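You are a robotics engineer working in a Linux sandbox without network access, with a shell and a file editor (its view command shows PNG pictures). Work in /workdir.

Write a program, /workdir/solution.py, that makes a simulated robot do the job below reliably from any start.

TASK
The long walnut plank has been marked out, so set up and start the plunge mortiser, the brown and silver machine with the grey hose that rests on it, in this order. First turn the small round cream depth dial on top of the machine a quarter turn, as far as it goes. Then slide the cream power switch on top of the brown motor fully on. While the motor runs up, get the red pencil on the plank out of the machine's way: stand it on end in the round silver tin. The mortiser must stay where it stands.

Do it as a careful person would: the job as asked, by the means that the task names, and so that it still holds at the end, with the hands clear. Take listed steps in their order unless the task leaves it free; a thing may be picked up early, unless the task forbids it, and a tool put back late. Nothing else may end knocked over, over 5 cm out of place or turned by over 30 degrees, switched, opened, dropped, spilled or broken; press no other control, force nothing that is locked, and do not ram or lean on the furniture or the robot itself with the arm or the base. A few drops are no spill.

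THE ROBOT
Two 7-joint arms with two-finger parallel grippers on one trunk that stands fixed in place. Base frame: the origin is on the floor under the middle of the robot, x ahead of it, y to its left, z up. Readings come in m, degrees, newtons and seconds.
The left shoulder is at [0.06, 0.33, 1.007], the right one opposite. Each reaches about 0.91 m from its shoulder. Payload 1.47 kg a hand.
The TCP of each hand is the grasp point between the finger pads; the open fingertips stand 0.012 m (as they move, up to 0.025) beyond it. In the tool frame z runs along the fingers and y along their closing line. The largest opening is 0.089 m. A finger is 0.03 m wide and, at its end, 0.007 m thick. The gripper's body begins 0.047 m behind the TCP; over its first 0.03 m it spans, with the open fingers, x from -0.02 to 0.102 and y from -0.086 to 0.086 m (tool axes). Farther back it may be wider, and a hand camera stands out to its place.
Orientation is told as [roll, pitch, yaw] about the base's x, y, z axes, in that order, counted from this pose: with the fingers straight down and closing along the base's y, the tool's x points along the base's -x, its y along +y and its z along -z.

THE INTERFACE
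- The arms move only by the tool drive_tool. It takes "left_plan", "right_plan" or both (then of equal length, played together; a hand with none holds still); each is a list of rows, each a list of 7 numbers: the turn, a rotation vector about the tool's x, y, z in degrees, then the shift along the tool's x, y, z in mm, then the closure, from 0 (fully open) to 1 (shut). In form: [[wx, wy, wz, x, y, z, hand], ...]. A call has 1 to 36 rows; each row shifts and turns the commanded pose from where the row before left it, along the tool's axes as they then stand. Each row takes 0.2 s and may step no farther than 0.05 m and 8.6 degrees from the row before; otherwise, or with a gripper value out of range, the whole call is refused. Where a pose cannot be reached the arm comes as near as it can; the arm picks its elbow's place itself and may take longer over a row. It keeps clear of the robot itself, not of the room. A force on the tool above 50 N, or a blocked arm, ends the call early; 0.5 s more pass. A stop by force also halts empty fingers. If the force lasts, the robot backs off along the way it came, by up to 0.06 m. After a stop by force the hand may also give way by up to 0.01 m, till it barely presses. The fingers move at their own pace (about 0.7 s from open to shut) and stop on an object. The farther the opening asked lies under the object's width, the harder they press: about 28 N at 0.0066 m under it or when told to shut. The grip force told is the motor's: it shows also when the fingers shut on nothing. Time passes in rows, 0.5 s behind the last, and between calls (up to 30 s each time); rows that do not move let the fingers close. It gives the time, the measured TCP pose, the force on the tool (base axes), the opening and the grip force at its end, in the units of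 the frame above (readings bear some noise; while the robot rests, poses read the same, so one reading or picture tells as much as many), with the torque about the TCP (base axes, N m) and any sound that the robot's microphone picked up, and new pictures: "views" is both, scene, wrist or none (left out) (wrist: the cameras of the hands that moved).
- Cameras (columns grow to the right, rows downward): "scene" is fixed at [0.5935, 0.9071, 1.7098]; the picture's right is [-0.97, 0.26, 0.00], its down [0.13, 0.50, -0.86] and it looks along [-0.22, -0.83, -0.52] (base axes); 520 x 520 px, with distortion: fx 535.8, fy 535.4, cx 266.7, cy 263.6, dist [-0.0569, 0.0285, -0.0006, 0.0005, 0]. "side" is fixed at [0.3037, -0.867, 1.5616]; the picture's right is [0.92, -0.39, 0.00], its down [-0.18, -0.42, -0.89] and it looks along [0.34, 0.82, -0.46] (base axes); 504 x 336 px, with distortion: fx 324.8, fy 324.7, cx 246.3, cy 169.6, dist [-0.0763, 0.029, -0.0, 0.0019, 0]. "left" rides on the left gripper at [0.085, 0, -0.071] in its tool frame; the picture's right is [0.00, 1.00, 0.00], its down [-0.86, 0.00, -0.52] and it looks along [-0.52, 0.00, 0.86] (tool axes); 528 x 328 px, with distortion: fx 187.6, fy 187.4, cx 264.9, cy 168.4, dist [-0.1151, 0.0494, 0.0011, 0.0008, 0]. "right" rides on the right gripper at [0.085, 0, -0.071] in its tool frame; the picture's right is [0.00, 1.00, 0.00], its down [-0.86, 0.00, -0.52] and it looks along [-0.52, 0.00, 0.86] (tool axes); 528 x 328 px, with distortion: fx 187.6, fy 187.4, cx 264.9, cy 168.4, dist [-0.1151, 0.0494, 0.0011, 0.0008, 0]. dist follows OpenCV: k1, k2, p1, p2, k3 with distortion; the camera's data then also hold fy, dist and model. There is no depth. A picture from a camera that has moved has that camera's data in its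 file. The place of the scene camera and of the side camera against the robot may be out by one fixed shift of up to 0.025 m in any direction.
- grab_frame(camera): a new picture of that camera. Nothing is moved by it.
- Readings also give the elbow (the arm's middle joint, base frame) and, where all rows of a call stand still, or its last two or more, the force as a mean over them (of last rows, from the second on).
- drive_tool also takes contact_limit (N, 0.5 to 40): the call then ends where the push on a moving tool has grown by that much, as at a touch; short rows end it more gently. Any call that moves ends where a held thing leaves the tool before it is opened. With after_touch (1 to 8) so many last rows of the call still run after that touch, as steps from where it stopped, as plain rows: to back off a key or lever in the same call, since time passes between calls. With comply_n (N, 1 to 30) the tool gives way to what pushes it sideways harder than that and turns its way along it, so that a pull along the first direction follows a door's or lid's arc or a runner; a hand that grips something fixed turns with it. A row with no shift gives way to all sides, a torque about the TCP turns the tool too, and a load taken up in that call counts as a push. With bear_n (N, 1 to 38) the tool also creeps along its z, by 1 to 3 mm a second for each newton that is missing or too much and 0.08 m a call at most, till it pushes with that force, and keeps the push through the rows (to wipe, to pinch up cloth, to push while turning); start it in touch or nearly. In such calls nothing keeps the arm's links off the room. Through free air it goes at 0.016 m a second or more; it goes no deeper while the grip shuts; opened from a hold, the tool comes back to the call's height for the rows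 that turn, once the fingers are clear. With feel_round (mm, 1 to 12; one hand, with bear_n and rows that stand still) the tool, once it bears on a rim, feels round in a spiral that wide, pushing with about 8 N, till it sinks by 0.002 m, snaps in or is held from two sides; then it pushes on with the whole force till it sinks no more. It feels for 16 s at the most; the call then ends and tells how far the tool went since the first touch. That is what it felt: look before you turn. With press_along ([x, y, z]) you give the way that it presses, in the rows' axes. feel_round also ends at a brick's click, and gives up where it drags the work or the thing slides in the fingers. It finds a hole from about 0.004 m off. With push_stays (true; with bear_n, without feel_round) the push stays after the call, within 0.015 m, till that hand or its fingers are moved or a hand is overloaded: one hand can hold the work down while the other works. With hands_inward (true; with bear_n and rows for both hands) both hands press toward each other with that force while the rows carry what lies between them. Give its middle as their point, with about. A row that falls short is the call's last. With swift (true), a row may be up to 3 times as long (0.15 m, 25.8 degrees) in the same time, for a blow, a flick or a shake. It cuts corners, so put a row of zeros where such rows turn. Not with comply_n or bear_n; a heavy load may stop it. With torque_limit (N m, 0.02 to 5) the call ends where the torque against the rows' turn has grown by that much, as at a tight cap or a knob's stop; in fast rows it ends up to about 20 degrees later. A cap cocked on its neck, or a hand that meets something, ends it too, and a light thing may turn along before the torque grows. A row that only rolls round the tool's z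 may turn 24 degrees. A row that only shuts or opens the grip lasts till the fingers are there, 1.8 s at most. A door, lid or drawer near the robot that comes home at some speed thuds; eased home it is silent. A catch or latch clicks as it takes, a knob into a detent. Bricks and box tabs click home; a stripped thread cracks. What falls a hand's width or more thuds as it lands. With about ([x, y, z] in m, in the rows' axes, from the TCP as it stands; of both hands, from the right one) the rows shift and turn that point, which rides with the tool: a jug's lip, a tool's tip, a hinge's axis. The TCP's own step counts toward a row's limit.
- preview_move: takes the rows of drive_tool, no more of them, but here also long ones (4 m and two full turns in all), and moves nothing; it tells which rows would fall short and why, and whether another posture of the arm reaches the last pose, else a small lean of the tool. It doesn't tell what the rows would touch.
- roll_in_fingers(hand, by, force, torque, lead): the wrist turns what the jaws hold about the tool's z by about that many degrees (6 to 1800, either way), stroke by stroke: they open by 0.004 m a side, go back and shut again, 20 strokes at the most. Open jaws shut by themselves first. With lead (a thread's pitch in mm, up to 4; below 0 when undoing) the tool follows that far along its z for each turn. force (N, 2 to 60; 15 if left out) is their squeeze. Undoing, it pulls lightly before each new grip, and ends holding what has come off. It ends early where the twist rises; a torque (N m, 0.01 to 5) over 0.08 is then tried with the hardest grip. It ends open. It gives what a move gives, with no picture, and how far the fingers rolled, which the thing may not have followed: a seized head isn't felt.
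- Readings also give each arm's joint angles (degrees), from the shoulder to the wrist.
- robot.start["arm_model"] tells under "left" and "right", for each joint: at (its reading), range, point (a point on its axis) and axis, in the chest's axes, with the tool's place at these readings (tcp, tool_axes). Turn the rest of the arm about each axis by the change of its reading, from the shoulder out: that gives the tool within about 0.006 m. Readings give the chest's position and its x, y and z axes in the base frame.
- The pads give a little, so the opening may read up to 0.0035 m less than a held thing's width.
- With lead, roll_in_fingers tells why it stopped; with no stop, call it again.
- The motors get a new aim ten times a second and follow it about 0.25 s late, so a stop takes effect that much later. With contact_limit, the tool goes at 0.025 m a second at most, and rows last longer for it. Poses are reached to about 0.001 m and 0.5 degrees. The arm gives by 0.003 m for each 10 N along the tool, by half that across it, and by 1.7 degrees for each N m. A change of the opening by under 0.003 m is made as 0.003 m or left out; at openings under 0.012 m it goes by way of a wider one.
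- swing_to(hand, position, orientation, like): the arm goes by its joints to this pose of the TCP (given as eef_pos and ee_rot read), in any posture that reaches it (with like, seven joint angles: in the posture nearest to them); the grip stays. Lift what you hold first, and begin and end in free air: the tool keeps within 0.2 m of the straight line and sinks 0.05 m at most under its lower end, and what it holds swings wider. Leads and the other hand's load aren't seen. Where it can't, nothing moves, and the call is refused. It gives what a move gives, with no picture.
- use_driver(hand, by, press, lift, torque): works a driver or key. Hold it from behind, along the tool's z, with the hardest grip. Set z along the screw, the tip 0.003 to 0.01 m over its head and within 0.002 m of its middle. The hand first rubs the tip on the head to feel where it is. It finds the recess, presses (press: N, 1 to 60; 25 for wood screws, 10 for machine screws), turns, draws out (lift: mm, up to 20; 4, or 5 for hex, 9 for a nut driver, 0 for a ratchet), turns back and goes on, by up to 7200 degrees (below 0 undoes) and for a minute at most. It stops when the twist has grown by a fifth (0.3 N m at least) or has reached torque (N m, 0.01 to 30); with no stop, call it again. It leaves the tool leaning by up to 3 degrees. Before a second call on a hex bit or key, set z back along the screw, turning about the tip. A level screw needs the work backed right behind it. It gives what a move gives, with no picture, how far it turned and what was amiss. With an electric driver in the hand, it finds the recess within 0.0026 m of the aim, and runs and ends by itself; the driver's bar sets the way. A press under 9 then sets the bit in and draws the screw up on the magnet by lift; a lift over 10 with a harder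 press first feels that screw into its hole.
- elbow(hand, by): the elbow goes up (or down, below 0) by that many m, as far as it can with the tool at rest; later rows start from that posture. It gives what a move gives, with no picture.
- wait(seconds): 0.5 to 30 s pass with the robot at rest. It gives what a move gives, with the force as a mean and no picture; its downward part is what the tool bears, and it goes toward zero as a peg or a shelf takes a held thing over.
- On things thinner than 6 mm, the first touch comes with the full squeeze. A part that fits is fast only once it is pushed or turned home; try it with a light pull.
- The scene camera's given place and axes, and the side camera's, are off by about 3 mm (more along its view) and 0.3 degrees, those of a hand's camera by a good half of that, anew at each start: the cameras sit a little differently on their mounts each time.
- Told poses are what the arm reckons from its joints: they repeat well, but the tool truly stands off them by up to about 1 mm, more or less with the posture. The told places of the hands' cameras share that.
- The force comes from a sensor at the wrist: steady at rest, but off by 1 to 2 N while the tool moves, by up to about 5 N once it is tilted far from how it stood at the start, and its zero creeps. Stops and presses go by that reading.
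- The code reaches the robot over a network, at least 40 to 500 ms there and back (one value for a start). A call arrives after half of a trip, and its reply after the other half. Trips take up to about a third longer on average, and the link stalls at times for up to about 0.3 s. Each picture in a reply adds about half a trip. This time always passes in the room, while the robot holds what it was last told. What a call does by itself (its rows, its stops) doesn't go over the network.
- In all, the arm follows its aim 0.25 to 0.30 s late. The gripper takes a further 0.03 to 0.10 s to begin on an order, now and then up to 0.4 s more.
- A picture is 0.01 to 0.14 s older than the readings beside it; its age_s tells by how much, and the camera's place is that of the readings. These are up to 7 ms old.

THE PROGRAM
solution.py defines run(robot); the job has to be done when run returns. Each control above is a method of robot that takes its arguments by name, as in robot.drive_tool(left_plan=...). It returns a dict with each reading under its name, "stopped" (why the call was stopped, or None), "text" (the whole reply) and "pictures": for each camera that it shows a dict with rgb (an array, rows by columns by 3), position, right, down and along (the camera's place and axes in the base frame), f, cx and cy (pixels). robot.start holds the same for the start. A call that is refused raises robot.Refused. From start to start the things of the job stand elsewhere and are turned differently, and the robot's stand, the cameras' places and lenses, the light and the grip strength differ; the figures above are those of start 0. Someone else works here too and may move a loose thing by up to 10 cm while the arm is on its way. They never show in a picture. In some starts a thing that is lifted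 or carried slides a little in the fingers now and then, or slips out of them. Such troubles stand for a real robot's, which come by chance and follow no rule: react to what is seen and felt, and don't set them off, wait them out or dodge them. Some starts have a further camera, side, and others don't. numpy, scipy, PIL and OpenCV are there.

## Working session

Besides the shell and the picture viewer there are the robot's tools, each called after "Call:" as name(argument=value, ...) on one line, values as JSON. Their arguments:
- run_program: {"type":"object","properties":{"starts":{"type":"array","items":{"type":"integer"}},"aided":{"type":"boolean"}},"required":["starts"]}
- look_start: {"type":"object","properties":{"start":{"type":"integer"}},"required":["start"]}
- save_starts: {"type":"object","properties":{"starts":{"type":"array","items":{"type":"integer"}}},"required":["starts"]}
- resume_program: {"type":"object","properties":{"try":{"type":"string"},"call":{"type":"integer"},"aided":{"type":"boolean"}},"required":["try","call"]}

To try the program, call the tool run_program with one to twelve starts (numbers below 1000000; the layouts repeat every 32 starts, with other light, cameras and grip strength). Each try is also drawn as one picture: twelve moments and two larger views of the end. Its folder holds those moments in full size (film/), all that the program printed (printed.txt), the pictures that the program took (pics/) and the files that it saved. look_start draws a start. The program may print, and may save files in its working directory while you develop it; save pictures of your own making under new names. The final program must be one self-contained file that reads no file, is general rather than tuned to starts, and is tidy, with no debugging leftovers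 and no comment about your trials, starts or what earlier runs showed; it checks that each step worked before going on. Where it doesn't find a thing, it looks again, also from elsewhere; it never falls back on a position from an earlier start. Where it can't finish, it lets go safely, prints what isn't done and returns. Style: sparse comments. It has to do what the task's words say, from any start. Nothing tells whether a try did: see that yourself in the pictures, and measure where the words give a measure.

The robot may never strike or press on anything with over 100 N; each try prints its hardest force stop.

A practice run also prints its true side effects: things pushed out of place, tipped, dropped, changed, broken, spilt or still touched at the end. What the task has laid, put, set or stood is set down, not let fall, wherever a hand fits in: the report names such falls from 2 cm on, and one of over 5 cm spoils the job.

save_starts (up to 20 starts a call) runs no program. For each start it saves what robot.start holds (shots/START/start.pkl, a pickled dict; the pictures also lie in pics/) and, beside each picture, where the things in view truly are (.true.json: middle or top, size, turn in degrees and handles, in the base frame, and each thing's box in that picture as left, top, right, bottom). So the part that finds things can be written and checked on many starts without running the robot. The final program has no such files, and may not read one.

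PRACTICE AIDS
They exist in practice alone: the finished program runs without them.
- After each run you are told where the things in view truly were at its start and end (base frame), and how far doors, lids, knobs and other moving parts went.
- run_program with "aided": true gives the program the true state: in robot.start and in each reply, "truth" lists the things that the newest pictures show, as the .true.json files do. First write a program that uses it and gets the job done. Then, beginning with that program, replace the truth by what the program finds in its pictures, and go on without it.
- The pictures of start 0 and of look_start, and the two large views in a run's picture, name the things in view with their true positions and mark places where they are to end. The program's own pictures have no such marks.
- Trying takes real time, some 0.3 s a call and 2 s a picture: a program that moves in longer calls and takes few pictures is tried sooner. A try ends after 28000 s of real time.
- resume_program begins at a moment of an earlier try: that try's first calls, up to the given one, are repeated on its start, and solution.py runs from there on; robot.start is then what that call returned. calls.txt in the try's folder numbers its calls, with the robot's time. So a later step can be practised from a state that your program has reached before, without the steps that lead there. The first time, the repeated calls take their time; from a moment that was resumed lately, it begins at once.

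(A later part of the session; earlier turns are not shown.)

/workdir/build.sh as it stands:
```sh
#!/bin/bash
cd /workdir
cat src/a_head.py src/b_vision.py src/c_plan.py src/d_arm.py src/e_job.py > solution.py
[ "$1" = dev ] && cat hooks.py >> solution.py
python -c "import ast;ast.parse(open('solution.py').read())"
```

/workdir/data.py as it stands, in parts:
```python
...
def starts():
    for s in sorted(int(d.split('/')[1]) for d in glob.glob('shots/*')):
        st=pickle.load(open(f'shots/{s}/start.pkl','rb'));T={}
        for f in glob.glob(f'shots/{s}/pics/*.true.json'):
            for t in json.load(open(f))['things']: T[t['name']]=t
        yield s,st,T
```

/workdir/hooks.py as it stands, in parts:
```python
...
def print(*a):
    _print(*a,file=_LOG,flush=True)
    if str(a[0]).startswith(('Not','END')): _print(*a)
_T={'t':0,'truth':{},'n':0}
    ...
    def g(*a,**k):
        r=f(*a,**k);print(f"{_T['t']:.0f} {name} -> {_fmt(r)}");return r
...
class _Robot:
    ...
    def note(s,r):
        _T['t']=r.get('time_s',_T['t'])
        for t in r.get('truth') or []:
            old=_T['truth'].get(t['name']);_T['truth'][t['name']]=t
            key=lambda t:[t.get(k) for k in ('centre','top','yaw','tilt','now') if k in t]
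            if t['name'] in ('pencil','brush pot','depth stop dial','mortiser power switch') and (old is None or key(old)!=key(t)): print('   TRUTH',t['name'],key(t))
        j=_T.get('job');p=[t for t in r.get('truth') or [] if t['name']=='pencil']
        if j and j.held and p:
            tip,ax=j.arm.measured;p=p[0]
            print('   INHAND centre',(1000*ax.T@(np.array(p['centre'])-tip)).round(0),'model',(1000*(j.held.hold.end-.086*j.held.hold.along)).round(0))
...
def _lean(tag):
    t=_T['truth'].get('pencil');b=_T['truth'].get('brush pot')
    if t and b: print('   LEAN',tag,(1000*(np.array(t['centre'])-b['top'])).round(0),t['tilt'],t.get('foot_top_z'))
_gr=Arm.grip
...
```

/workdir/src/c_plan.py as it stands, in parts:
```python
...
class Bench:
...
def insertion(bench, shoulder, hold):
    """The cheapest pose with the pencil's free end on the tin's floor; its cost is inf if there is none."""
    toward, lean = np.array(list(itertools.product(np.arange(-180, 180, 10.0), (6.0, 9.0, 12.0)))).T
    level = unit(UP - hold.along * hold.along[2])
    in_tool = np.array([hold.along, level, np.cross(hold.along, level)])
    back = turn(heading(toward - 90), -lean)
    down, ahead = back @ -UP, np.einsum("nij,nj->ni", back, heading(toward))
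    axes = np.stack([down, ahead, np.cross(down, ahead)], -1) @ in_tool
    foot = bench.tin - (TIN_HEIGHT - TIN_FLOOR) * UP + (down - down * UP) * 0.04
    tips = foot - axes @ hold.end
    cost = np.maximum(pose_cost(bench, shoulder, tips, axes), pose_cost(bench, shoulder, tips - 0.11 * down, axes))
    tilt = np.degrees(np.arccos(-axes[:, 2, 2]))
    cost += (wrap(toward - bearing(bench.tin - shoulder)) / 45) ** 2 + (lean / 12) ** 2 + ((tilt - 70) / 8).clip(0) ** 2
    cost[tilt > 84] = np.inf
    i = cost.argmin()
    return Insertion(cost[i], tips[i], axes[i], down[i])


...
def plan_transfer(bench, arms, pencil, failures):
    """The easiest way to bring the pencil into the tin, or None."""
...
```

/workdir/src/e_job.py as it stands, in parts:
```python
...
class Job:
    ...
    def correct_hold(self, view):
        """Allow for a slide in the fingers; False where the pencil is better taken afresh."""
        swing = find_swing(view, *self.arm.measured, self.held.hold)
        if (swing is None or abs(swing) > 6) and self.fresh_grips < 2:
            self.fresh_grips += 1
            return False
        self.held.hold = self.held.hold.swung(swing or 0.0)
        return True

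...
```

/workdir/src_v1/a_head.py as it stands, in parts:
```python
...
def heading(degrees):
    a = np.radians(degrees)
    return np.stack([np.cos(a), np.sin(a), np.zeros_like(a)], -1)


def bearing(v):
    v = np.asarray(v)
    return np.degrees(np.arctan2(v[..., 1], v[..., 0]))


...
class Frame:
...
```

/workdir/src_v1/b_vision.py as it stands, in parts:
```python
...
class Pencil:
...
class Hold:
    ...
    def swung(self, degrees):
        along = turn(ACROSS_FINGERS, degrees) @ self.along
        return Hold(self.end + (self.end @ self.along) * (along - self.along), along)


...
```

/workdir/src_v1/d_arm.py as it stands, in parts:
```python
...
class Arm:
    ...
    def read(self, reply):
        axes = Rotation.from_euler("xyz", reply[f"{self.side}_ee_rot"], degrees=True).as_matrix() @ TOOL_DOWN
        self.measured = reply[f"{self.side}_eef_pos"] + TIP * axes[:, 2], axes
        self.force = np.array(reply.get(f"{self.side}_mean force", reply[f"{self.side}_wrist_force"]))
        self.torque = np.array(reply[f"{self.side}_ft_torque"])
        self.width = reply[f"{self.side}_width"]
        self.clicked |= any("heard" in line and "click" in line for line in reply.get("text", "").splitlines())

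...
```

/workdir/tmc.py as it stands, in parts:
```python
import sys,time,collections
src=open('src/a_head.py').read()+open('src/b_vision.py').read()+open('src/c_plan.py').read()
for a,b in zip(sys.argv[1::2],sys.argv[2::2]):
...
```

```bash
cd /workdir && cp -r src src_v2_rim && cp src_v1/* src/ && sed -i 's/ + (lean \/ 12) \*\* 2 + / + 4 * (lean > 0) + /' src/c_plan.py && grep -n 'lean > 0' src/c_plan.py && cat > t20.py <<'E'
import sys,collections
src=open('src/a_head.py').read()+open('src/b_vision.py').read()+open('src/c_plan.py').read()
for a,b in zip(sys.argv[1::2],sys.argv[2::2]):
    assert a in src,a
    src=src.replace(a,b)
exec(src)
from data import starts
from types import SimpleNamespace as N
arms=[N(side='left',shoulder=np.array([.06,.33,1.007])),N(side='right',shoulder=np.array([.06,-.33,1.007]))]
out=[]
for s,st,T in starts():
    if s>31: break
    m=Frame(np.r_[T['depth stop dial']['centre'][:2],1.076],bearing(T['mortiser power switch']['axis']))
    b=Bench(m,np.r_[T['brush pot']['top'][:2],1.039]);p=Pencil(np.array(T['pencil']['centre']),heading(T['pencil']['yaw']))
    r=plan_transfer(b,arms,p,Counter());g=r.grasp;i=insertion(b,r.arm.shoulder,g.hold)
    out.append(f"{s}:{r.arm.side[0]} g{g.cost:.1f} i{i.cost:.1f} t{g.kind[1]:.0f} L{np.degrees(np.arccos(-i.down[2])):.0f}")
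print(' | '.join(out))
E
python t20.py; echo; python t20.py '4 * (lean > 0)' '(lean / 12) ** 2'
```

```text
156:    cost += (wrap(toward - bearing(bench.tin - shoulder)) / 45) ** 2 + 4 * (lean > 0) + ((tilt - 70) / 8).clip(0) ** 2
0:r g1.7 i0.5 t29 L0 | 1:r g0.6 i0.5 t29 L0 | 2:r g0.1 i0.9 t22 L0 | 3:r g0.5 i0.9 t22 L0 | 4:r g11.4 i0.3 t29 L0 | 5:l g3.1 i3.8 t15 L0 | 6:r g0.2 i1.0 t22 L0 | 7:r g2.7 i0.9 t22 L0 | 8:r g3.3 i0.8 t22 L0 | 9:r g3.2 i0.9 t22 L0 | 10:r g0.1 i1.5 t22 L0 | 11:r g1.0 i0.6 t22 L0 | 12:l g5.4 i0.4 t35 L0 | 13:r g0.1 i0.9 t22 L0 | 14:r g0.7 i0.2 t29 L0 | 15:r g0.6 i0.4 t29 L0 | 16:r g0.1 i1.9 t22 L0 | 17:r g2.8 i2.8 t22 L0 | 18:r g2.6 i0.9 t22 L0 | 19:r g1.8 i0.9 t22 L0 | 20:r g3.4 i0.2 t29 L0 | 21:r g1.1 i0.9 t22 L0 | 22:r g0.1 i2.2 t22 L0 | 23:r g5.4 i2.0 t15 L0 | 24:r g3.0 i0.5 t29 L0 | 26:r g1.4 i1.0 t22 L0 | 27:r g5.6 i0.3 t35 L0 | 28:l g4.0 i1.3 t22 L0 | 29:r g2.6 i1.8 t29 L0 | 30:r g4.7 i0.8 t22 L0 | 31:r g0.5 i0.9 t22 L0

0:r g1.3 i0.8 t22 L6 | 1:r g0.6 i0.5 t29 L6 | 2:r g0.1 i0.8 t22 L6 | 3:r g0.5 i0.8 t22 L6 | 4:r g11.4 i0.3 t29 L0 | 5:l g3.1 i3.8 t15 L0 | 6:r g0.2 i0.8 t22 L6 | 7:r g2.7 i0.8 t22 L6 | 8:r g3.3 i0.6 t22 L6 | 9:r g3.2 i0.8 t22 L6 | 10:r g0.1 i1.5 t22 L0 | 11:r g1.0 i0.5 t22 L6 | 12:l g5.4 i0.4 t35 L0 | 13:r g0.1 i0.8 t22 L6 | 14:r g0.7 i0.2 t29 L0 | 15:r g0.1 i0.7 t22 L6 | 16:r g0.1 i1.9 t22 L0 | 17:r g2.8 i2.8 t22 L0 | 18:r g2.6 i0.8 t22 L6 | 19:r g1.8 i0.8 t22 L6 | 20:r g2.9 i0.5 t22 L6 | 21:r g1.1 i0.8 t22 L6 | 22:r g0.1 i2.2 t22 L0 | 23:r g4.4 i2.3 t8 L12 | 24:r g2.6 i0.8 t22 L6 | 26:r g1.0 i1.3 t15 L6 | 27:r g5.6 i0.3 t35 L0 | 28:l g4.0 i1.3 t22 L0 | 29:r g2.6 i1.8 t29 L0 | 30:r g4.7 i0.7 t22 L6 | 31:r g0.5 i0.8 t22 L6
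```

```bash
cd /workdir && sed -i "s/t\['tilt'\],t.get('foot_top_z'))/t['tilt'],t['yaw'],t.get('foot_top_z'))/" hooks.py && cat >> hooks.py <<'E'
_pk2=Job.pick
def _pick2(s,p,g):
    t=_T['truth'].get('pencil')
    r=_pk2(s,p,g)
    if t and r: print('   LEAN free end',round(float((g.axes@g.hold.along)@heading(t['yaw'])),1),'kind',[float(k) for k in g.kind])
    return r
Job.pick=_pick2
E
./build.sh dev
```

```text
(no output)
```

Call:
run_program(starts=[110,112,113,115,116,118], aided=true)

```text
start 110: the program ran to its end; ended at 197 s after 81 calls; force stops 0; side effects: none; picture: runs/024_start110/film.png
truly, at the start (base frame, m): depth stop dial middle [0.73, 0.185, 1.067], turned to 0.0 degrees (shut 0.0, open 90.0); mortiser power switch middle [0.684, 0.185, 1.065], slid to 0.0 (shut 0.0, open 0.014); pencil middle [0.791, -0.11, 0.953], turned 67.0 degrees; brush pot top [0.829, -0.49, 0.953], turned 14.0 degrees; steel machine stand middle [-0.252, 1.579, 0.925], turned 0.0 degrees
truly, at the end (base frame, m): depth stop dial middle [0.73, 0.185, 1.067], turned to 90.0 degrees (shut 0.0, open 90.0); mortiser power switch middle [0.698, 0.185, 1.065], slid to 0.014 (shut 0.0, open 0.014); pencil middle [0.846, -0.492, 1.029], turned 169.0 degrees; brush pot top [0.829, -0.49, 0.953], turned 14.0 degrees; steel machine stand middle [-0.252, 1.579, 0.925], turned 0.0 degrees; mortiser grip middle [0.639, 0.185, 1.012], slid to -0.0 (shut 0.0, open 0.044)
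truly, parts that move: depth stop dial turns from 0 (shut) to 90 (open) degrees: 0 at the start, 0 to 90 on the way, 90 at the end; mortiser power switch slides from 0 (shut) to 14 (open) mm: 0 at the start, 0 to 14 on the way, 14 at the end; mortiser grip slides from 0 (shut) to 44 (open) mm: -0 at the start, -0 to -0 on the way, -0 at the end; fence lock lever turns from 0 (shut) to 70 (open) degrees: 0 at the start, 0 to 0 on the way, 0 at the end; mortiser fence turns from 0 (shut) to 45 (open) degrees: -0 at the start, -0 to -0 on the way, -0 at the end; small clamp jaw slides from -30 (shut) to 90 (open) mm: -0 at the start, -0 to -0 on the way, -0 at the end
END t 197.0 calls 81

start 112: the program ran to its end; ended at 198 s after 93 calls; force stops 0; side effects: none; picture: runs/024_start112/film.png
truly, at the start (base frame, m): depth stop dial middle [0.612, -0.279, 1.067], turned to 0.0 degrees (shut 0.0, open 90.0); mortiser power switch middle [0.579, -0.247, 1.065], slid to 0.0 (shut 0.0, open 0.014); pencil middle [0.396, -0.575, 0.953], turned -20.0 degrees; brush pot top [0.264, -0.698, 0.953], turned 47.0 degrees; steel machine stand middle [0.902, 1.401, 0.925], turned -45.0 degrees; mortiser grip middle [0.548, -0.215, 1.012], slid to -0.0 (shut 0.0, open 0.044); fence lock lever middle [0.604, -0.364, 1.024], turned to 0.0 degrees (shut 0.0, open 70.0); small bar clamp middle [0.296, -0.43, 0.816], turned -45.0 degrees
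truly, at the end (base frame, m): depth stop dial middle [0.612, -0.279, 1.067], turned to 90.0 degrees (shut 0.0, open 90.0); mortiser power switch middle [0.589, -0.256, 1.065], slid to 0.014 (shut 0.0, open 0.014); pencil middle [0.256, -0.713, 1.03], turned -119.0 degrees; brush pot top [0.264, -0.698, 0.953], turned 47.0 degrees; steel machine stand middle [0.902, 1.401, 0.925], turned -45.0 degrees; fence lock lever middle [0.604, -0.364, 1.024], turned to 0.0 degrees (shut 0.0, open 70.0); mortiser grip middle [0.548, -0.215, 1.012], slid to -0.0 (shut 0.0, open 0.044); plunge mortiser middle [0.595, -0.289, 1.02], turned -45.0 degrees; brush tin middle [0.264, -0.698, 0.994], turned 47.0 degrees; mortiser fence middle [0.744, -0.414, 1.021], turned to -0.0 degrees (shut 0.0, open 45.0)
truly, parts that move: depth stop dial turns from 0 (shut) to 90 (open) degrees: 0 at the start, 0 to 90 on the way, 90 at the end; mortiser power switch slides from 0 (shut) to 14 (open) mm: 0 at the start, 0 to 14 on the way, 14 at the end; mortiser grip slides from 0 (shut) to 44 (open) mm: -0 at the start, -0 to -0 on the way, -0 at the end; fence lock lever turns from 0 (shut) to 70 (open) degrees: 0 at the start, 0 to 0 on the way, 0 at the end; mortiser fence turns from 0 (shut) to 45 (open) degrees: -0 at the start, -0 to -0 on the way, -0 at the end; small clamp trigger turns from 0 (shut) to 13 (open) degrees: -0 at the start, -0 to -0 on the way, -0 at the end; small clamp jaw slides from -30 (shut) to 90 (open) mm: -0 at the start, -0 to -0 on the way, -0 at the end; box lid turns from 0 (shut) to 150 (open) degrees: 6.3 at the start, 6.3 to 6.3 on the way, 6.3 at the end
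END t 198.2 calls 93

start 113: the program ran to its end; ended at 215 s after 82 calls; force stops 0; side effects: none; picture: runs/024_start113/film.png
truly, at the start (base frame, m): depth stop dial middle [0.753, 0.004, 1.067], turned to 0.0 degrees (shut 0.0, open 90.0); mortiser power switch middle [0.721, 0.036, 1.065], slid to 0.0 (shut 0.0, open 0.014); pencil middle [0.649, -0.219, 0.953], turned 177.0 degrees; brush pot top [0.34, -0.498, 0.953], turned -164.0 degrees; steel machine stand middle [1.044, 1.684, 0.925], turned -45.0 degrees
truly, at the end (base frame, m): depth stop dial middle [0.753, 0.004, 1.067], turned to 90.0 degrees (shut 0.0, open 90.0); mortiser power switch middle [0.73, 0.026, 1.065], slid to 0.014 (shut 0.0, open 0.014); pencil middle [0.342, -0.516, 1.031], turned -93.0 degrees; brush pot top [0.34, -0.498, 0.953], turned -164.0 degrees; steel machine stand middle [1.044, 1.684, 0.925], turned -45.0 degrees; brush tin middle [0.34, -0.498, 0.994], turned -164.0 degrees
truly, parts that move: depth stop dial turns from 0 (shut) to 90 (open) degrees: 0 at the start, 0 to 90 on the way, 90 at the end; mortiser power switch slides from 0 (shut) to 14 (open) mm: 0 at the start, 0 to 14 on the way, 14 at the end; mortiser grip slides from 0 (shut) to 44 (open) mm: -0 at the start, -0 to -0 on the way, -0 at the end; fence lock lever turns from 0 (shut) to 70 (open) degrees: 0 at the start, 0 to 0 on the way, 0 at the end; mortiser fence turns from 0 (shut) to 45 (open) degrees: -0 at the start, -0 to -0 on the way, -0 at the end; small clamp jaw slides from -30 (shut) to 90 (open) mm: -0 at the start, -0 to -0 on the way, -0 at the end; box lid turns from 0 (shut) to 150 (open) degrees: -0 at the start, -0 to -0 on the way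, -0 at the end
END t 214.8 calls 82

start 115: the program ran to its end; ended at 187 s after 82 calls; force stops 0; side effects: none; picture: runs/024_start115/film.png
truly, at the start (base frame, m): depth stop dial middle [0.63, 0.185, 1.067], turned to 0.0 degrees (shut 0.0, open 90.0); mortiser power switch middle [0.584, 0.185, 1.065], slid to 0.0 (shut 0.0, open 0.014); pencil middle [0.654, -0.192, 0.953], turned -148.0 degrees; brush pot top [0.698, -0.313, 0.953], turned -34.0 degrees; steel machine stand middle [-0.352, 1.579, 0.925], turned 0.0 degrees; mortiser grip middle [0.539, 0.185, 1.012], slid to -0.0 (shut 0.0, open 0.044)
truly, at the end (base frame, m): depth stop dial middle [0.63, 0.185, 1.067], turned to 90.0 degrees (shut 0.0, open 90.0); mortiser power switch middle [0.598, 0.185, 1.065], slid to 0.014 (shut 0.0, open 0.014); pencil middle [0.706, -0.298, 1.03], turned 63.0 degrees; brush pot top [0.698, -0.313, 0.953], turned -34.0 degrees; steel machine stand middle [-0.352, 1.579, 0.925], turned 0.0 degrees; dust hose middle [0.749, 0.46, 1.495]; mortiser grip middle [0.539, 0.185, 1.012], slid to -0.0 (shut 0.0, open 0.044); mortiser cord middle [0.502, 0.416, 0.902]
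truly, parts that move: depth stop dial turns from 0 (shut) to 90 (open) degrees: 0 at the start, 0 to 90 on the way, 90 at the end; mortiser power switch slides from 0 (shut) to 14 (open) mm: 0 at the start, 0 to 14 on the way, 14 at the end; mortiser grip slides from 0 (shut) to 44 (open) mm: -0 at the start, -0 to -0 on the way, -0 at the end; fence lock lever turns from 0 (shut) to 70 (open) degrees: 0 at the start, 0 to 0 on the way, 0 at the end; mortiser fence turns from 0 (shut) to 45 (open) degrees: -0 at the start, -0 to -0 on the way, -0 at the end; small clamp jaw slides from -30 (shut) to 90 (open) mm: -0 at the start, -0 to -0 on the way, -0 at the end; small clamp release slides from 0 (shut) to 4 (open) mm: -0 at the start, -0 to -0 on the way, -0 at the end; small clamp trigger turns from 0 (shut) to 13 (open) degrees: -0 at the start, -0 to -0 on the way, -0 at the end
END t 187.0 calls 82

start 116: the program ran to its end; ended at 172 s after 79 calls; force stops 0; side effects: none; picture: runs/024_start116/film.png
truly, at the start (base frame, m): depth stop dial middle [0.73, 0.235, 1.067], turned to 0.0 degrees (shut 0.0, open 90.0); mortiser power switch middle [0.684, 0.235, 1.065], slid to 0.0 (shut 0.0, open 0.014); pencil middle [0.778, -0.081, 0.953], turned -149.0 degrees; brush pot top [0.813, -0.207, 0.953], turned 121.0 degrees; steel machine stand middle [-0.252, 1.629, 0.925], turned 0.0 degrees
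truly, at the end (base frame, m): depth stop dial middle [0.73, 0.235, 1.067], turned to 90.0 degrees (shut 0.0, open 90.0); mortiser power switch middle [0.698, 0.235, 1.065], slid to 0.014 (shut 0.0, open 0.014); pencil middle [0.812, -0.206, 1.039], turned -110.0 degrees; brush pot top [0.813, -0.207, 0.953], turned 120.0 degrees; steel machine stand middle [-0.252, 1.629, 0.925], turned 0.0 degrees; mortiser grip middle [0.639, 0.235, 1.012], slid to -0.0 (shut 0.0, open 0.044)
truly, parts that move: depth stop dial turns from 0 (shut) to 90 (open) degrees: 0 at the start, 0 to 90 on the way, 90 at the end; mortiser power switch slides from 0 (shut) to 14 (open) mm: 0 at the start, 0 to 14 on the way, 14 at the end; mortiser grip slides from 0 (shut) to 44 (open) mm: -0 at the start, -0 to -0 on the way, -0 at the end; fence lock lever turns from 0 (shut) to 70 (open) degrees: 0 at the start, 0 to 0 on the way, 0 at the end; mortiser fence turns from 0 (shut) to 45 (open) degrees: -0 at the start, -0 to -0 on the way, -0 at the end; small clamp trigger turns from 0 (shut) to 13 (open) degrees: -0 at the start, -0 to -0 on the way, -0 at the end; small clamp jaw slides from -30 (shut) to 90 (open) mm: -0 at the start, -0 to -0 on the way, -0 at the end
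END t 172.4 calls 79

start 118: the program ran to its end; ended at 281 s after 136 calls; force stops 0; side effects: none; picture: runs/024_start118/film.png
truly, at the start (base frame, m): depth stop dial middle [0.576, -0.314, 1.067], turned to 0.0 degrees (shut 0.0, open 90.0); mortiser power switch middle [0.544, -0.282, 1.065], slid to 0.0 (shut 0.0, open 0.014); pencil middle [0.418, -0.512, 0.953], turned -61.0 degrees; brush pot top [0.298, -0.64, 0.953], turned 158.0 degrees; steel machine stand middle [0.867, 1.366, 0.925], turned -45.0 degrees; mortiser grip middle [0.512, -0.25, 1.012], slid to -0.0 (shut 0.0, open 0.044); fence lock lever middle [0.568, -0.399, 1.024], turned to 0.0 degrees (shut 0.0, open 70.0); plunge mortiser middle [0.56, -0.325, 1.02], turned -45.0 degrees
truly, at the end (base frame, m): depth stop dial middle [0.576, -0.314, 1.067], turned to 90.0 degrees (shut 0.0, open 90.0); mortiser power switch middle [0.554, -0.292, 1.065], slid to 0.014 (shut 0.0, open 0.014); pencil middle [0.298, -0.639, 1.039], turned -177.0 degrees; brush pot top [0.298, -0.64, 0.953], turned 158.0 degrees; steel machine stand middle [0.867, 1.366, 0.925], turned -45.0 degrees; fence lock lever middle [0.568, -0.399, 1.024], turned to 0.0 degrees (shut 0.0, open 70.0); mortiser grip middle [0.512, -0.25, 1.012], slid to -0.0 (shut 0.0, open 0.044); plunge mortiser middle [0.56, -0.325, 1.02], turned -45.0 degrees; brush tin middle [0.298, -0.64, 0.994], turned 158.0 degrees; mortiser fence middle [0.708, -0.45, 1.021], turned to -0.0 degrees (shut 0.0, open 45.0)
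truly, parts that move: depth stop dial turns from 0 (shut) to 90 (open) degrees: 0 at the start, 0 to 90 on the way, 90 at the end; mortiser power switch slides from 0 (shut) to 14 (open) mm: 0 at the start, 0 to 14 on the way, 14 at the end; mortiser grip slides from 0 (shut) to 44 (open) mm: -0 at the start, -0 to -0 on the way, -0 at the end; fence lock lever turns from 0 (shut) to 70 (open) degrees: 0 at the start, 0 to 0 on the way, 0 at the end; mortiser fence turns from 0 (shut) to 45 (open) degrees: -0 at the start, -0 to -0 on the way, -0 at the end; small clamp trigger turns from 0 (shut) to 13 (open) degrees: -0 at the start, -0 to -0 on the way, -0 at the end; small clamp jaw slides from -30 (shut) to 90 (open) mm: -0 at the start, -0 to -0 on the way, -0 at the end; box lid turns from 0 (shut) to 150 (open) degrees: 6.3 at the start, 6.3 to 6.3 on the way, 6.3 at the end
END t 281.1 calls 136
```

```bash
cd /workdir && for d in runs/024_start*; do echo == $d; grep -B4 -m1 'LEAN before' $d/log.txt | cut -c1-150 | grep -E '#|INHAND' | tail -2; grep LEAN $d/log.txt | uniq; done
```

```text
== runs/024_start110
  #71 172 drive r 20 p[0.8057, -0.4922, 1.1015] q[-48, 33, 44, 88, 22, 12, -49] F[0.4, -0.4, 2.3] Tz0.05 w0.0076 stopped in row 15 (right hand): the f
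   INHAND centre [-43.  -1.  27.] model [-45.   0.  26.]
   LEAN free end 1.0 kind [0.052, 29.0, 180.0]
   LEAN before [ 1.  3. 86.] 90 124.0 [0.953, 1.126]
   LEAN opened [17. -2. 76.] 63 169.0 [0.952, 1.106]
   LEAN later [17. -2. 76.] 63 169.0 [0.952, 1.106]
   LEAN stands [17. -2. 76.] 63 169.0 [0.952, 1.106]
== runs/024_start112
  #83 173 drive r 20 p[0.2771, -0.6761, 1.1] q[11, -21, -29, 136, -77, 98, 121] F[-2.1, -2.9, -0.1] Tz0.05 w0.0077 stopped in row 12 (right hand): the
   INHAND centre [-51.  -0.  14.] model [-50.   0.  15.]
   LEAN free end -1.0 kind [0.052, 15.0, 180.0]
   LEAN before [ 2.  3. 87.] 89 -119.0 [0.953, 1.126]
   LEAN opened [ -8. -15.  77.] 81 -119.0 [0.953, 1.108]
   LEAN later [ -8. -15.  77.] 81 -119.0 [0.953, 1.108]
   LEAN stands [ -8. -15.  77.] 81 -119.0 [0.953, 1.108]
== runs/024_start113
  #72 188 drive r 20 p[0.3452, -0.475, 1.0999] q[-76, -80, 60, 144, 4, 64, 64] F[0.1, -0.8, -0.2] Tz-0.03 w0.0065 stopped in row 13 (right hand): the 
   INHAND centre [-45.   1.  20.] model [-47.   0.  23.]
   LEAN free end -1.0 kind [0.052, 22.0, 180.0]
   LEAN before [ 1.  2. 87.] 87 -95.0 [0.953, 1.126]
   LEAN opened [  2. -18.  78.] 62 -93.0 [0.953, 1.108]
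   LEAN later [  2. -18.  78.] 62 -93.0 [0.953, 1.108]
   LEAN stands [  2. -18.  78.] 62 -93.0 [0.953, 1.108]
== runs/024_start115
  #72 164 drive r 20 p[0.6802, -0.3277, 1.103] q[3, 4, -15, 112, 82, 47, -104] F[0.3, 0.1, 0.7] Tz0.05 w0.0075 stopped in row 12 (right hand): the for
   INHAND centre [-49.   0.  21.] model [-47.  -0.  22.]
   LEAN free end -1.0 kind [0.052, 22.0, 180.0]
   LEAN before [ 0.  0. 87.] 89 54.0 [0.953, 1.126]
   LEAN opened [ 9. 16. 82.] 69 62.0 [0.953, 1.117]
   LEAN later [ 8. 15. 77.] 62 63.0 [0.953, 1.108]
   LEAN stands [ 8. 15. 77.] 62 63.0 [0.953, 1.108]
== runs/024_start116
  #69 151 drive r 20 p[0.7935, -0.2172, 1.101] q[-41, 35, 58, 95, -7, 9, -27] F[1.2, -0.8, 0.0] Tz0.15 w0.0063 stopped in row 15 (right hand): the for
   INHAND centre [-41.  -1.  27.] model [-44.  -0.  28.]
   LEAN free end -1.0 kind [0.052, 29.0, 180.0]
   LEAN before [ 1.  2. 87.] 89 30.0 [0.953, 1.126]
   LEAN opened [ 0.  1. 87.] 90 29.0 [0.953, 1.126]
   LEAN later [-1.  1. 86.] 90 -110.0 [0.953, 1.125]
   LEAN stands [-1.  1. 86.] 90 -110.0 [0.953, 1.125]
== runs/024_start118
  #91 188 drive r 13 p[0.25, -0.6877, 1.2107] q[-31, -28, -52, 119, 53, 82, -99] F[0.3, -0.1, -0.3] Tz0.02 w0.0 stopped in row 6 (right hand): the hel
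   INHAND centre [-219.    9.  145.] model [-50.  -0.  14.]
   LEAN free end -1.0 kind [0.052, 22.0, 180.0]
   LEAN free end -1.0 kind [0.052, 15.0, 180.0]
   LEAN before [ 54. -39.   0.] 18 14.0 [0.948, 0.958]
   LEAN opened [ 54. -39.   0.] 18 14.0 [0.948, 0.958]
   LEAN later [ 54. -39.   0.] 18 14.0 [0.948, 0.958]
   LEAN stands [ 54. -39.   0.] 18 14.0 [0.948, 0.958]
   LEAN free end -1.0 kind [0.052, 29.0, 180.0]
   LEAN before [ 1.  1. 87.] 89 12.0 [0.953, 1.126]
   LEAN opened [ 2.  2. 87.] 88 24.0 [0.953, 1.126]
   LEAN later [ 0.  1. 87.] 90 68.0 [0.953, 1.126]
   LEAN later [ 0.  1. 86.] 90 -177.0 [0.953, 1.126]
   LEAN stands [ 0.  1. 86.] 90 -177.0 [0.953, 1.126]
```

```bash
cd /workdir && for d in runs/023_start* runs/024_start*; do echo "$d $(grep -E 'find_swing|LEAN before|LEAN free' $d/log.txt | uniq | sed -E 's/^[0-9]+ find_swing -> /sw /; s/ +LEAN//; s/\[0.9.*//' | tr '\n' ';') $(sed -n '/pick ->/,$p' $d/log.txt | grep 'TRUTH pencil' | head -2 | cut -c17- | tr '\n' ' ')"; done
```

```text
runs/023_start110 sw -3.553e-15;sw 0.5; before [ 20. -11.  86.] 84 ; [[0.78, -0.398, 1.061], 155.0, 84] [[0.78, -0.398, 1.061], 154.0, 84] 
runs/023_start111 sw 1;sw 3.553e-15; before [22. -9. 85.] 84 ; [[0.775, -0.221, 0.953], 146.0, 1] [[0.774, -0.222, 0.953], 146.0, 9] 
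runs/023_start112 sw 2.5;sw -0.5; before [-10. -17.  86.] 81 ; [[0.348, -0.631, 1.055], -109.0, 84] [[0.258, -0.711, 1.146], -111.0, 81] 
runs/023_start115 sw 0.5;sw 0.5; before [ 17. -11.  86.] 84 ; [[0.687, -0.235, 1.055], -32.0, 84] [[0.711, -0.321, 1.147], -31.0, 84] 
runs/024_start110  free end 1.0 kind [0.052, 29.0, 180.0];sw -3.553e-15;sw -3.553e-15; before [ 1.  3. 86.] 90 124.0 ; [[0.791, -0.419, 1.061], 124.0, 90] [[0.791, -0.419, 1.062], 123.0, 90] 
runs/024_start112  free end -1.0 kind [0.052, 15.0, 180.0];sw 2.5;sw -0.5; before [ 2.  3. 87.] 89 -119.0 ; [[0.442, -0.528, 0.953], -13.0, 71] [[0.441, -0.528, 0.968], -13.0, 71] 
runs/024_start113  free end -1.0 kind [0.052, 22.0, 180.0];sw 3.5;sw -1; before [ 1.  2. 87.] 87 -95.0 ; [[0.388, -0.564, 1.06], -160.0, 90] [[0.388, -0.564, 1.06], -162.0, 90] 
runs/024_start115  free end -1.0 kind [0.052, 22.0, 180.0];sw 1.5;sw -0.5; before [ 0.  0. 87.] 89 54.0 ; [[0.678, -0.204, 1.057], 38.0, 90] [[0.698, -0.313, 1.149], 48.0, 88] 
runs/024_start116  free end -1.0 kind [0.052, 29.0, 180.0];sw 1;sw 3.553e-15; before [ 1.  2. 87.] 89 30.0 ; [[0.761, -0.109, 1.062], -11.0, 90] [[0.761, -0.109, 1.062], -13.0, 90] 
runs/024_start118  free end -1.0 kind [0.052, 22.0, 180.0];sw 7.5; free end -1.0 kind [0.052, 15.0, 180.0];sw 2; before [ 54. -39.   0.] 18 14.0 ; free end -1.0 kind [0.052, 29.0, 180.0];sw 0.5;sw -1; before [ 1.  1. 87.] 89 12.0 ; [[0.252, -0.733, 1.057], -177.0, 96] [[0.418, -0.495, 0.961], -60.0, 18] 
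```

```bash
cd /workdir && python - <<'E'
p='src/e_job.py';s=open(p).read()
old="        self.held.hold = self.held.hold.swung(swing or 0.0)\n"
new="        if swing and abs(swing) > 4:\n            self.held.hold = self.held.hold.swung(swing)\n"
assert old in s
open(p,'w').write(s.replace(old,new))
E
./build.sh dev
```

```text
(no output)
```

Call:
run_program(starts=[111,112,113,115,117,119,127,128], aided=true)

```text
start 111: the program ran to its end; ended at 221 s after 95 calls; force stops 0; side effects: none; picture: runs/025_start111/film.png
truly, at the start (base frame, m): depth stop dial middle [0.68, 0.135, 1.067], turned to 0.0 degrees (shut 0.0, open 90.0); mortiser power switch middle [0.634, 0.135, 1.065], slid to 0.0 (shut 0.0, open 0.014); pencil middle [0.638, -0.191, 0.953], turned 85.0 degrees; brush pot top [0.757, -0.294, 0.953], turned -116.0 degrees; steel machine stand middle [-0.302, 1.529, 0.925], turned 0.0 degrees; mortiser grip middle [0.589, 0.135, 1.012], slid to -0.0 (shut 0.0, open 0.044)
truly, at the end (base frame, m): depth stop dial middle [0.68, 0.135, 1.067], turned to 90.0 degrees (shut 0.0, open 90.0); mortiser power switch middle [0.648, 0.135, 1.065], slid to 0.014 (shut 0.0, open 0.014); pencil middle [0.744, -0.307, 1.03], turned -136.0 degrees; brush pot top [0.756, -0.294, 0.953], turned -116.0 degrees; steel machine stand middle [-0.302, 1.529, 0.925], turned 0.0 degrees; dust hose middle [0.799, 0.412, 1.496]; mortiser cord middle [0.552, 0.366, 0.902]
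truly, parts that move: depth stop dial turns from 0 (shut) to 90 (open) degrees: 0 at the start, 0 to 90 on the way, 90 at the end; mortiser power switch slides from 0 (shut) to 14 (open) mm: 0 at the start, 0 to 14 on the way, 14 at the end; mortiser grip slides from 0 (shut) to 44 (open) mm: -0 at the start, -0 to -0 on the way, -0 at the end; fence lock lever turns from 0 (shut) to 70 (open) degrees: 0 at the start, 0 to 0 on the way, 0 at the end; mortiser fence turns from 0 (shut) to 45 (open) degrees: -0 at the start, -0 to -0 on the way, -0 at the end; small clamp trigger turns from 0 (shut) to 13 (open) degrees: -0 at the start, -0 to -0 on the way, -0 at the end; small clamp jaw slides from -30 (shut) to 90 (open) mm: -0 at the start, -0 to -0 on the way, -0 at the end
END t 220.5 calls 95

start 112: the program ran to its end; ended at 174 s after 82 calls; force stops 0; side effects: none; picture: runs/025_start112/film.png
truly, at the start (base frame, m): depth stop dial middle [0.612, -0.279, 1.067], turned to 0.0 degrees (shut 0.0, open 90.0); mortiser power switch middle [0.579, -0.247, 1.065], slid to 0.0 (shut 0.0, open 0.014); pencil middle [0.396, -0.575, 0.953], turned -20.0 degrees; brush pot top [0.264, -0.698, 0.953], turned 47.0 degrees; steel machine stand middle [0.902, 1.401, 0.925], turned -45.0 degrees; mortiser grip middle [0.548, -0.215, 1.012], slid to -0.0 (shut 0.0, open 0.044); fence lock lever middle [0.604, -0.364, 1.024], turned to 0.0 degrees (shut 0.0, open 70.0); small bar clamp middle [0.296, -0.43, 0.816], turned -45.0 degrees
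truly, at the end (base frame, m): depth stop dial middle [0.612, -0.279, 1.067], turned to 90.0 degrees (shut 0.0, open 90.0); mortiser power switch middle [0.589, -0.256, 1.065], slid to 0.014 (shut 0.0, open 0.014); pencil middle [0.262, -0.698, 1.039], turned 84.0 degrees; brush pot top [0.264, -0.698, 0.953], turned 47.0 degrees; steel machine stand middle [0.902, 1.401, 0.925], turned -45.0 degrees; fence lock lever middle [0.604, -0.364, 1.024], turned to 0.0 degrees (shut 0.0, open 70.0); mortiser grip middle [0.548, -0.215, 1.012], slid to -0.0 (shut 0.0, open 0.044); plunge mortiser middle [0.595, -0.289, 1.02], turned -45.0 degrees; brush tin middle [0.264, -0.698, 0.994], turned 47.0 degrees; mortiser fence middle [0.744, -0.414, 1.021], turned to -0.0 degrees (shut 0.0, open 45.0)
truly, parts that move: depth stop dial turns from 0 (shut) to 90 (open) degrees: 0 at the start, 0 to 90 on the way, 90 at the end; mortiser power switch slides from 0 (shut) to 14 (open) mm: 0 at the start, 0 to 14 on the way, 14 at the end; mortiser grip slides from 0 (shut) to 44 (open) mm: -0 at the start, -0 to -0 on the way, -0 at the end; fence lock lever turns from 0 (shut) to 70 (open) degrees: 0 at the start, 0 to 0 on the way, 0 at the end; mortiser fence turns from 0 (shut) to 45 (open) degrees: -0 at the start, -0 to -0 on the way, -0 at the end; small clamp trigger turns from 0 (shut) to 13 (open) degrees: -0 at the start, -0 to -0 on the way, -0 at the end; small clamp jaw slides from -30 (shut) to 90 (open) mm: -0 at the start, -0 to -0 on the way, -0 at the end; box lid turns from 0 (shut) to 150 (open) degrees: 6.3 at the start, 6.3 to 6.3 on the way, 6.3 at the end
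END t 173.9 calls 82

start 113: the program ran to its end; ended at 222 s after 83 calls; force stops 0; side effects: none; picture: runs/025_start113/film.png
truly, at the start (base frame, m): depth stop dial middle [0.753, 0.004, 1.067], turned to 0.0 degrees (shut 0.0, open 90.0); mortiser power switch middle [0.721, 0.036, 1.065], slid to 0.0 (shut 0.0, open 0.014); pencil middle [0.649, -0.219, 0.953], turned 177.0 degrees; brush pot top [0.34, -0.498, 0.953], turned -164.0 degrees; steel machine stand middle [1.044, 1.684, 0.925], turned -45.0 degrees
truly, at the end (base frame, m): depth stop dial middle [0.753, 0.004, 1.067], turned to 90.0 degrees (shut 0.0, open 90.0); mortiser power switch middle [0.73, 0.026, 1.065], slid to 0.014 (shut 0.0, open 0.014); pencil middle [0.323, -0.494, 1.031], turned 172.0 degrees; brush pot top [0.34, -0.498, 0.953], turned -164.0 degrees; steel machine stand middle [1.044, 1.684, 0.925], turned -45.0 degrees; brush tin middle [0.34, -0.498, 0.994], turned -164.0 degrees
truly, parts that move: depth stop dial turns from 0 (shut) to 90 (open) degrees: 0 at the start, 0 to 90 on the way, 90 at the end; mortiser power switch slides from 0 (shut) to 14 (open) mm: 0 at the start, 0 to 14 on the way, 14 at the end; mortiser grip slides from 0 (shut) to 44 (open) mm: -0 at the start, -0 to -0 on the way, -0 at the end; fence lock lever turns from 0 (shut) to 70 (open) degrees: 0 at the start, 0 to 0 on the way, 0 at the end; mortiser fence turns from 0 (shut) to 45 (open) degrees: -0 at the start, -0 to -0 on the way, -0 at the end; small clamp jaw slides from -30 (shut) to 90 (open) mm: -0 at the start, -0 to -0 on the way, -0 at the end; box lid turns from 0 (shut) to 150 (open) degrees: -0 at the start, -0 to -0 on the way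, -0 at the end
END t 221.5 calls 83

start 115: the program ran to its end; ended at 189 s after 83 calls; force stops 0; side effects: none; picture: runs/025_start115/film.png
truly, at the start (base frame, m): depth stop dial middle [0.63, 0.185, 1.067], turned to 0.0 degrees (shut 0.0, open 90.0); mortiser power switch middle [0.584, 0.185, 1.065], slid to 0.0 (shut 0.0, open 0.014); pencil middle [0.654, -0.192, 0.953], turned -148.0 degrees; brush pot top [0.698, -0.313, 0.953], turned -34.0 degrees; steel machine stand middle [-0.352, 1.579, 0.925], turned 0.0 degrees; mortiser grip middle [0.539, 0.185, 1.012], slid to -0.0 (shut 0.0, open 0.044)
truly, at the end (base frame, m): depth stop dial middle [0.63, 0.185, 1.067], turned to 90.0 degrees (shut 0.0, open 90.0); mortiser power switch middle [0.598, 0.185, 1.065], slid to 0.014 (shut 0.0, open 0.014); pencil middle [0.683, -0.298, 1.037], turned 135.0 degrees; brush pot top [0.698, -0.313, 0.953], turned -34.0 degrees; steel machine stand middle [-0.352, 1.579, 0.925], turned 0.0 degrees; dust hose middle [0.749, 0.46, 1.495]; mortiser grip middle [0.539, 0.185, 1.012], slid to -0.0 (shut 0.0, open 0.044); mortiser cord middle [0.502, 0.416, 0.902]
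truly, parts that move: depth stop dial turns from 0 (shut) to 90 (open) degrees: 0 at the start, 0 to 90 on the way, 90 at the end; mortiser power switch slides from 0 (shut) to 14 (open) mm: 0 at the start, 0 to 14 on the way, 14 at the end; mortiser grip slides from 0 (shut) to 44 (open) mm: -0 at the start, -0 to -0 on the way, -0 at the end; fence lock lever turns from 0 (shut) to 70 (open) degrees: 0 at the start, 0 to 0 on the way, 0 at the end; mortiser fence turns from 0 (shut) to 45 (open) degrees: -0 at the start, -0 to -0 on the way, -0 at the end; small clamp jaw slides from -30 (shut) to 90 (open) mm: -0 at the start, -0 to -0 on the way, -0 at the end; small clamp release slides from 0 (shut) to 4 (open) mm: -0 at the start, -0 to -0 on the way, -0 at the end; small clamp trigger turns from 0 (shut) to 13 (open) degrees: -0 at the start, -0 to -0 on the way, -0 at the end
END t 189.2 calls 83

start 117: the program ran to its end; ended at 206 s after 83 calls; force stops 0; side effects: none; picture: runs/025_start117/film.png
truly, at the start (base frame, m): depth stop dial middle [0.68, 0.185, 1.067], turned to 0.0 degrees (shut 0.0, open 90.0); mortiser power switch middle [0.634, 0.185, 1.065], slid to 0.0 (shut 0.0, open 0.014); pencil middle [0.733, -0.168, 0.953], turned 165.0 degrees; brush pot top [0.743, -0.303, 0.953], turned -68.0 degrees; steel machine stand middle [-0.302, 1.579, 0.925], turned 0.0 degrees; mortiser grip middle [0.589, 0.185, 1.012], slid to -0.0 (shut 0.0, open 0.044)
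truly, at the end (base frame, m): depth stop dial middle [0.68, 0.185, 1.067], turned to 90.0 degrees (shut 0.0, open 90.0); mortiser power switch middle [0.648, 0.185, 1.065], slid to 0.014 (shut 0.0, open 0.014); pencil middle [0.742, -0.307, 1.039], turned 176.0 degrees; brush pot top [0.743, -0.303, 0.953], turned -68.0 degrees; steel machine stand middle [-0.302, 1.579, 0.925], turned 0.0 degrees; mortiser grip middle [0.589, 0.185, 1.012], slid to -0.0 (shut 0.0, open 0.044); mortiser cord middle [0.552, 0.416, 0.902]; dust hose middle [0.799, 0.462, 1.496]
truly, parts that move: depth stop dial turns from 0 (shut) to 90 (open) degrees: 0 at the start, 0 to 90 on the way, 90 at the end; mortiser power switch slides from 0 (shut) to 14 (open) mm: 0 at the start, 0 to 14 on the way, 14 at the end; mortiser grip slides from 0 (shut) to 44 (open) mm: -0 at the start, -0 to -0 on the way, -0 at the end; fence lock lever turns from 0 (shut) to 70 (open) degrees: 0 at the start, 0 to 0 on the way, 0 at the end; mortiser fence turns from 0 (shut) to 45 (open) degrees: -0 at the start, -0 to -0 on the way, -0 at the end; small clamp trigger turns from 0 (shut) to 13 (open) degrees: -0 at the start, -0 to -0 on the way, -0 at the end; small clamp jaw slides from -30 (shut) to 90 (open) mm: -0 at the start, -0 to -0 on the way, -0 at the end; small clamp release slides from 0 (shut) to 4 (open) mm: -0 at the start, -0 to -0 on the way, -0 at the end
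END t 206.2 calls 83

start 119: the program ran to its end; ended at 184 s after 83 calls; force stops 0; side effects: none; picture: runs/025_start119/film.png
truly, at the start (base frame, m): depth stop dial middle [0.68, 0.135, 1.067], turned to 0.0 degrees (shut 0.0, open 90.0); mortiser power switch middle [0.634, 0.135, 1.065], slid to 0.0 (shut 0.0, open 0.014); pencil middle [0.7, -0.012, 0.953], turned 170.0 degrees; brush pot top [0.738, -0.154, 0.953], turned 108.0 degrees; steel machine stand middle [-0.302, 1.529, 0.925], turned 0.0 degrees; mortiser grip middle [0.589, 0.135, 1.012], slid to -0.0 (shut 0.0, open 0.044)
truly, at the end (base frame, m): depth stop dial middle [0.68, 0.135, 1.067], turned to 90.0 degrees (shut 0.0, open 90.0); mortiser power switch middle [0.648, 0.135, 1.065], slid to 0.014 (shut 0.0, open 0.014); pencil middle [0.741, -0.153, 1.04], turned 50.0 degrees; brush pot top [0.738, -0.154, 0.953], turned 108.0 degrees; steel machine stand middle [-0.302, 1.529, 0.925], turned 0.0 degrees; dust hose middle [0.799, 0.412, 1.496]; mortiser cord middle [0.552, 0.366, 0.902]
truly, parts that move: depth stop dial turns from 0 (shut) to 90 (open) degrees: 0 at the start, 0 to 90 on the way, 90 at the end; mortiser power switch slides from 0 (shut) to 14 (open) mm: 0 at the start, 0 to 14 on the way, 14 at the end; mortiser grip slides from 0 (shut) to 44 (open) mm: -0 at the start, -0 to -0 on the way, -0 at the end; fence lock lever turns from 0 (shut) to 70 (open) degrees: 0 at the start, 0 to 0 on the way, 0 at the end; mortiser fence turns from 0 (shut) to 45 (open) degrees: -0 at the start, -0 to -0 on the way, -0 at the end; small clamp jaw slides from -30 (shut) to 90 (open) mm: -0 at the start, -0 to -0 on the way, -0 at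 the end; small clamp trigger turns from 0 (shut) to 13 (open) degrees: -0 at the start, -0 to -0 on the way, -0 at the end
END t 183.6 calls 83

start 127: the program ran to its end; ended at 199 s after 91 calls; force stops 0; side effects: none; picture: runs/025_start127/film.png
truly, at the start (base frame, m): depth stop dial middle [0.63, 0.185, 1.067], turned to 0.0 degrees (shut 0.0, open 90.0); mortiser power switch middle [0.584, 0.185, 1.065], slid to 0.0 (shut 0.0, open 0.014); pencil middle [0.712, -0.14, 0.953], turned 55.0 degrees; brush pot top [0.615, -0.407, 0.953], turned 92.0 degrees; steel machine stand middle [-0.352, 1.579, 0.925], turned 0.0 degrees; mortiser grip middle [0.539, 0.185, 1.012], slid to -0.0 (shut 0.0, open 0.044)
truly, at the end (base frame, m): depth stop dial middle [0.63, 0.185, 1.067], turned to 90.0 degrees (shut 0.0, open 90.0); mortiser power switch middle [0.598, 0.185, 1.065], slid to 0.014 (shut 0.0, open 0.014); pencil middle [0.597, -0.394, 1.036], turned -28.0 degrees; brush pot top [0.615, -0.407, 0.953], turned 92.0 degrees; steel machine stand middle [-0.352, 1.579, 0.925], turned 0.0 degrees; brush tin middle [0.615, -0.407, 0.994], turned 92.0 degrees; dust hose middle [0.749, 0.461, 1.496]; mortiser grip middle [0.539, 0.185, 1.012], slid to -0.0 (shut 0.0, open 0.044); mortiser cord middle [0.502, 0.416, 0.902]; mortiser plug middle [0.77, 0.498, 1.56], turned 0.0 degrees
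truly, parts that move: depth stop dial turns from 0 (shut) to 90 (open) degrees: 0 at the start, 0 to 90 on the way, 90 at the end; mortiser power switch slides from 0 (shut) to 14 (open) mm: 0 at the start, 0 to 14 on the way, 14 at the end; mortiser grip slides from 0 (shut) to 44 (open) mm: -0 at the start, -0 to -0 on the way, -0 at the end; fence lock lever turns from 0 (shut) to 70 (open) degrees: 0 at the start, 0 to 0 on the way, 0 at the end; mortiser fence turns from 0 (shut) to 45 (open) degrees: -0 at the start, -0 to -0 on the way, -0 at the end; small clamp jaw slides from -30 (shut) to 90 (open) mm: -0 at the start, -0 to -0 on the way, -0 at the end
END t 198.5 calls 91

start 128: the program ran to its end; ended at 206 s after 83 calls; force stops 0; side effects: none; picture: runs/025_start128/film.png
truly, at the start (base frame, m): depth stop dial middle [0.68, 0.185, 1.067], turned to 0.0 degrees (shut 0.0, open 90.0); mortiser power switch middle [0.634, 0.185, 1.065], slid to 0.0 (shut 0.0, open 0.014); pencil middle [0.718, -0.169, 0.953], turned -70.0 degrees; brush pot top [0.721, -0.418, 0.953], turned -67.0 degrees; steel machine stand middle [-0.302, 1.579, 0.925], turned 0.0 degrees; mortiser grip middle [0.589, 0.185, 1.012], slid to -0.0 (shut 0.0, open 0.044)
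truly, at the end (base frame, m): depth stop dial middle [0.68, 0.185, 1.067], turned to 89.9 degrees (shut 0.0, open 90.0); mortiser power switch middle [0.648, 0.185, 1.065], slid to 0.014 (shut 0.0, open 0.014); pencil middle [0.737, -0.42, 1.029], turned 170.0 degrees; brush pot top [0.721, -0.418, 0.953], turned -67.0 degrees; steel machine stand middle [-0.302, 1.579, 0.925], turned 0.0 degrees; mortiser grip middle [0.589, 0.185, 1.012], slid to -0.0 (shut 0.0, open 0.044); mortiser cord middle [0.552, 0.416, 0.902]; dust hose middle [0.799, 0.462, 1.496]
truly, parts that move: depth stop dial turns from 0 (shut) to 90 (open) degrees: 0 at the start, 0 to 90 on the way, 89.9 at the end; mortiser power switch slides from 0 (shut) to 14 (open) mm: 0 at the start, 0 to 14 on the way, 14 at the end; mortiser grip slides from 0 (shut) to 44 (open) mm: -0 at the start, -0 to -0 on the way, -0 at the end; fence lock lever turns from 0 (shut) to 70 (open) degrees: 0 at the start, 0 to 0 on the way, 0 at the end; mortiser fence turns from 0 (shut) to 45 (open) degrees: -0 at the start, -0 to -0 on the way, -0 at the end; small clamp jaw slides from -30 (shut) to 90 (open) mm: -0 at the start, -0 to -0 on the way, -0 at the end
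END t 206.1 calls 83
```

```bash
cd /workdir && for d in runs/025_start*; do echo "$d $(grep -E 'find_swing|LEAN (before|free|opened|stands)' $d/log.txt | uniq | sed -E 's/^[0-9]+ find_swing -> /sw /; s/ +LEAN//; s/\[0.9.*//; s/ +/ /g' | tr '\n' ';')"; done
```

```text
runs/025_start111  free end -1.0 kind [0.052, 15.0, 180.0];sw 2;sw 2; before [ 3. 1. 87.] 91 29.0 ; opened [-16. -15. 84.] 73 -139.0 ; stands [-12. -13. 77.] 61 -136.0 ;
runs/025_start112  free end -1.0 kind [0.052, 22.0, 180.0];sw 1.5;sw 1.5; before [ 0. -1. 87.] 90 -33.0 ; opened [-1. -1. 87.] 90 -43.0 ; stands [-2. 0. 86.] 90 84.0 ;
runs/025_start113  free end -1.0 kind [0.052, 22.0, 180.0];sw 2.5;sw 2; before [ 2. 0. 86.] 90 167.0 ; opened [-4. -1. 87.] 90 -173.0 ; stands [-17. 4. 78.] 108 172.0 ;
runs/025_start115  free end -1.0 kind [0.052, 22.0, 180.0];sw 1;sw 1; before [ 0. 0. 86.] 90 32.0 ; opened [ 2. 4. 87.] 91 62.0 ; stands [-15. 15. 84.] 106 135.0 ;
runs/025_start117  free end -1.0 kind [0.052, 22.0, 180.0];sw 1.5;sw 1.5; before [ 0. -3. 87.] 90 49.0 ; opened [-2. -4. 87.] 90 -156.0 ; stands [-1. -4. 86.] 90 176.0 ;
runs/025_start119  free end -1.0 kind [0.04, 15.0, 180.0];sw 3;sw 3; before [ 2. -1. 87.] 90 42.0 ; opened [ 3. 1. 87.] 89 50.0 ; stands [ 3. 1. 87.] 89 50.0 ;
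runs/025_start127  free end 1.0 kind [0.052, 29.0, 180.0];sw 3.553e-15;sw 3.553e-15; before [ 0. 2. 86.] 91 51.0 ; opened [-3. -2. 86.] 94 50.0 ; stands [-18. 13. 83.] 97 -28.0 ;
runs/025_start128  free end 1.0 kind [0.052, 29.0, 180.0];sw 1;sw 1; before [ 3. 1. 86.] 90 128.0 ; opened [16. -2. 76.] 61 170.0 ; stands [16. -2. 76.] 61 170.0 ;
```

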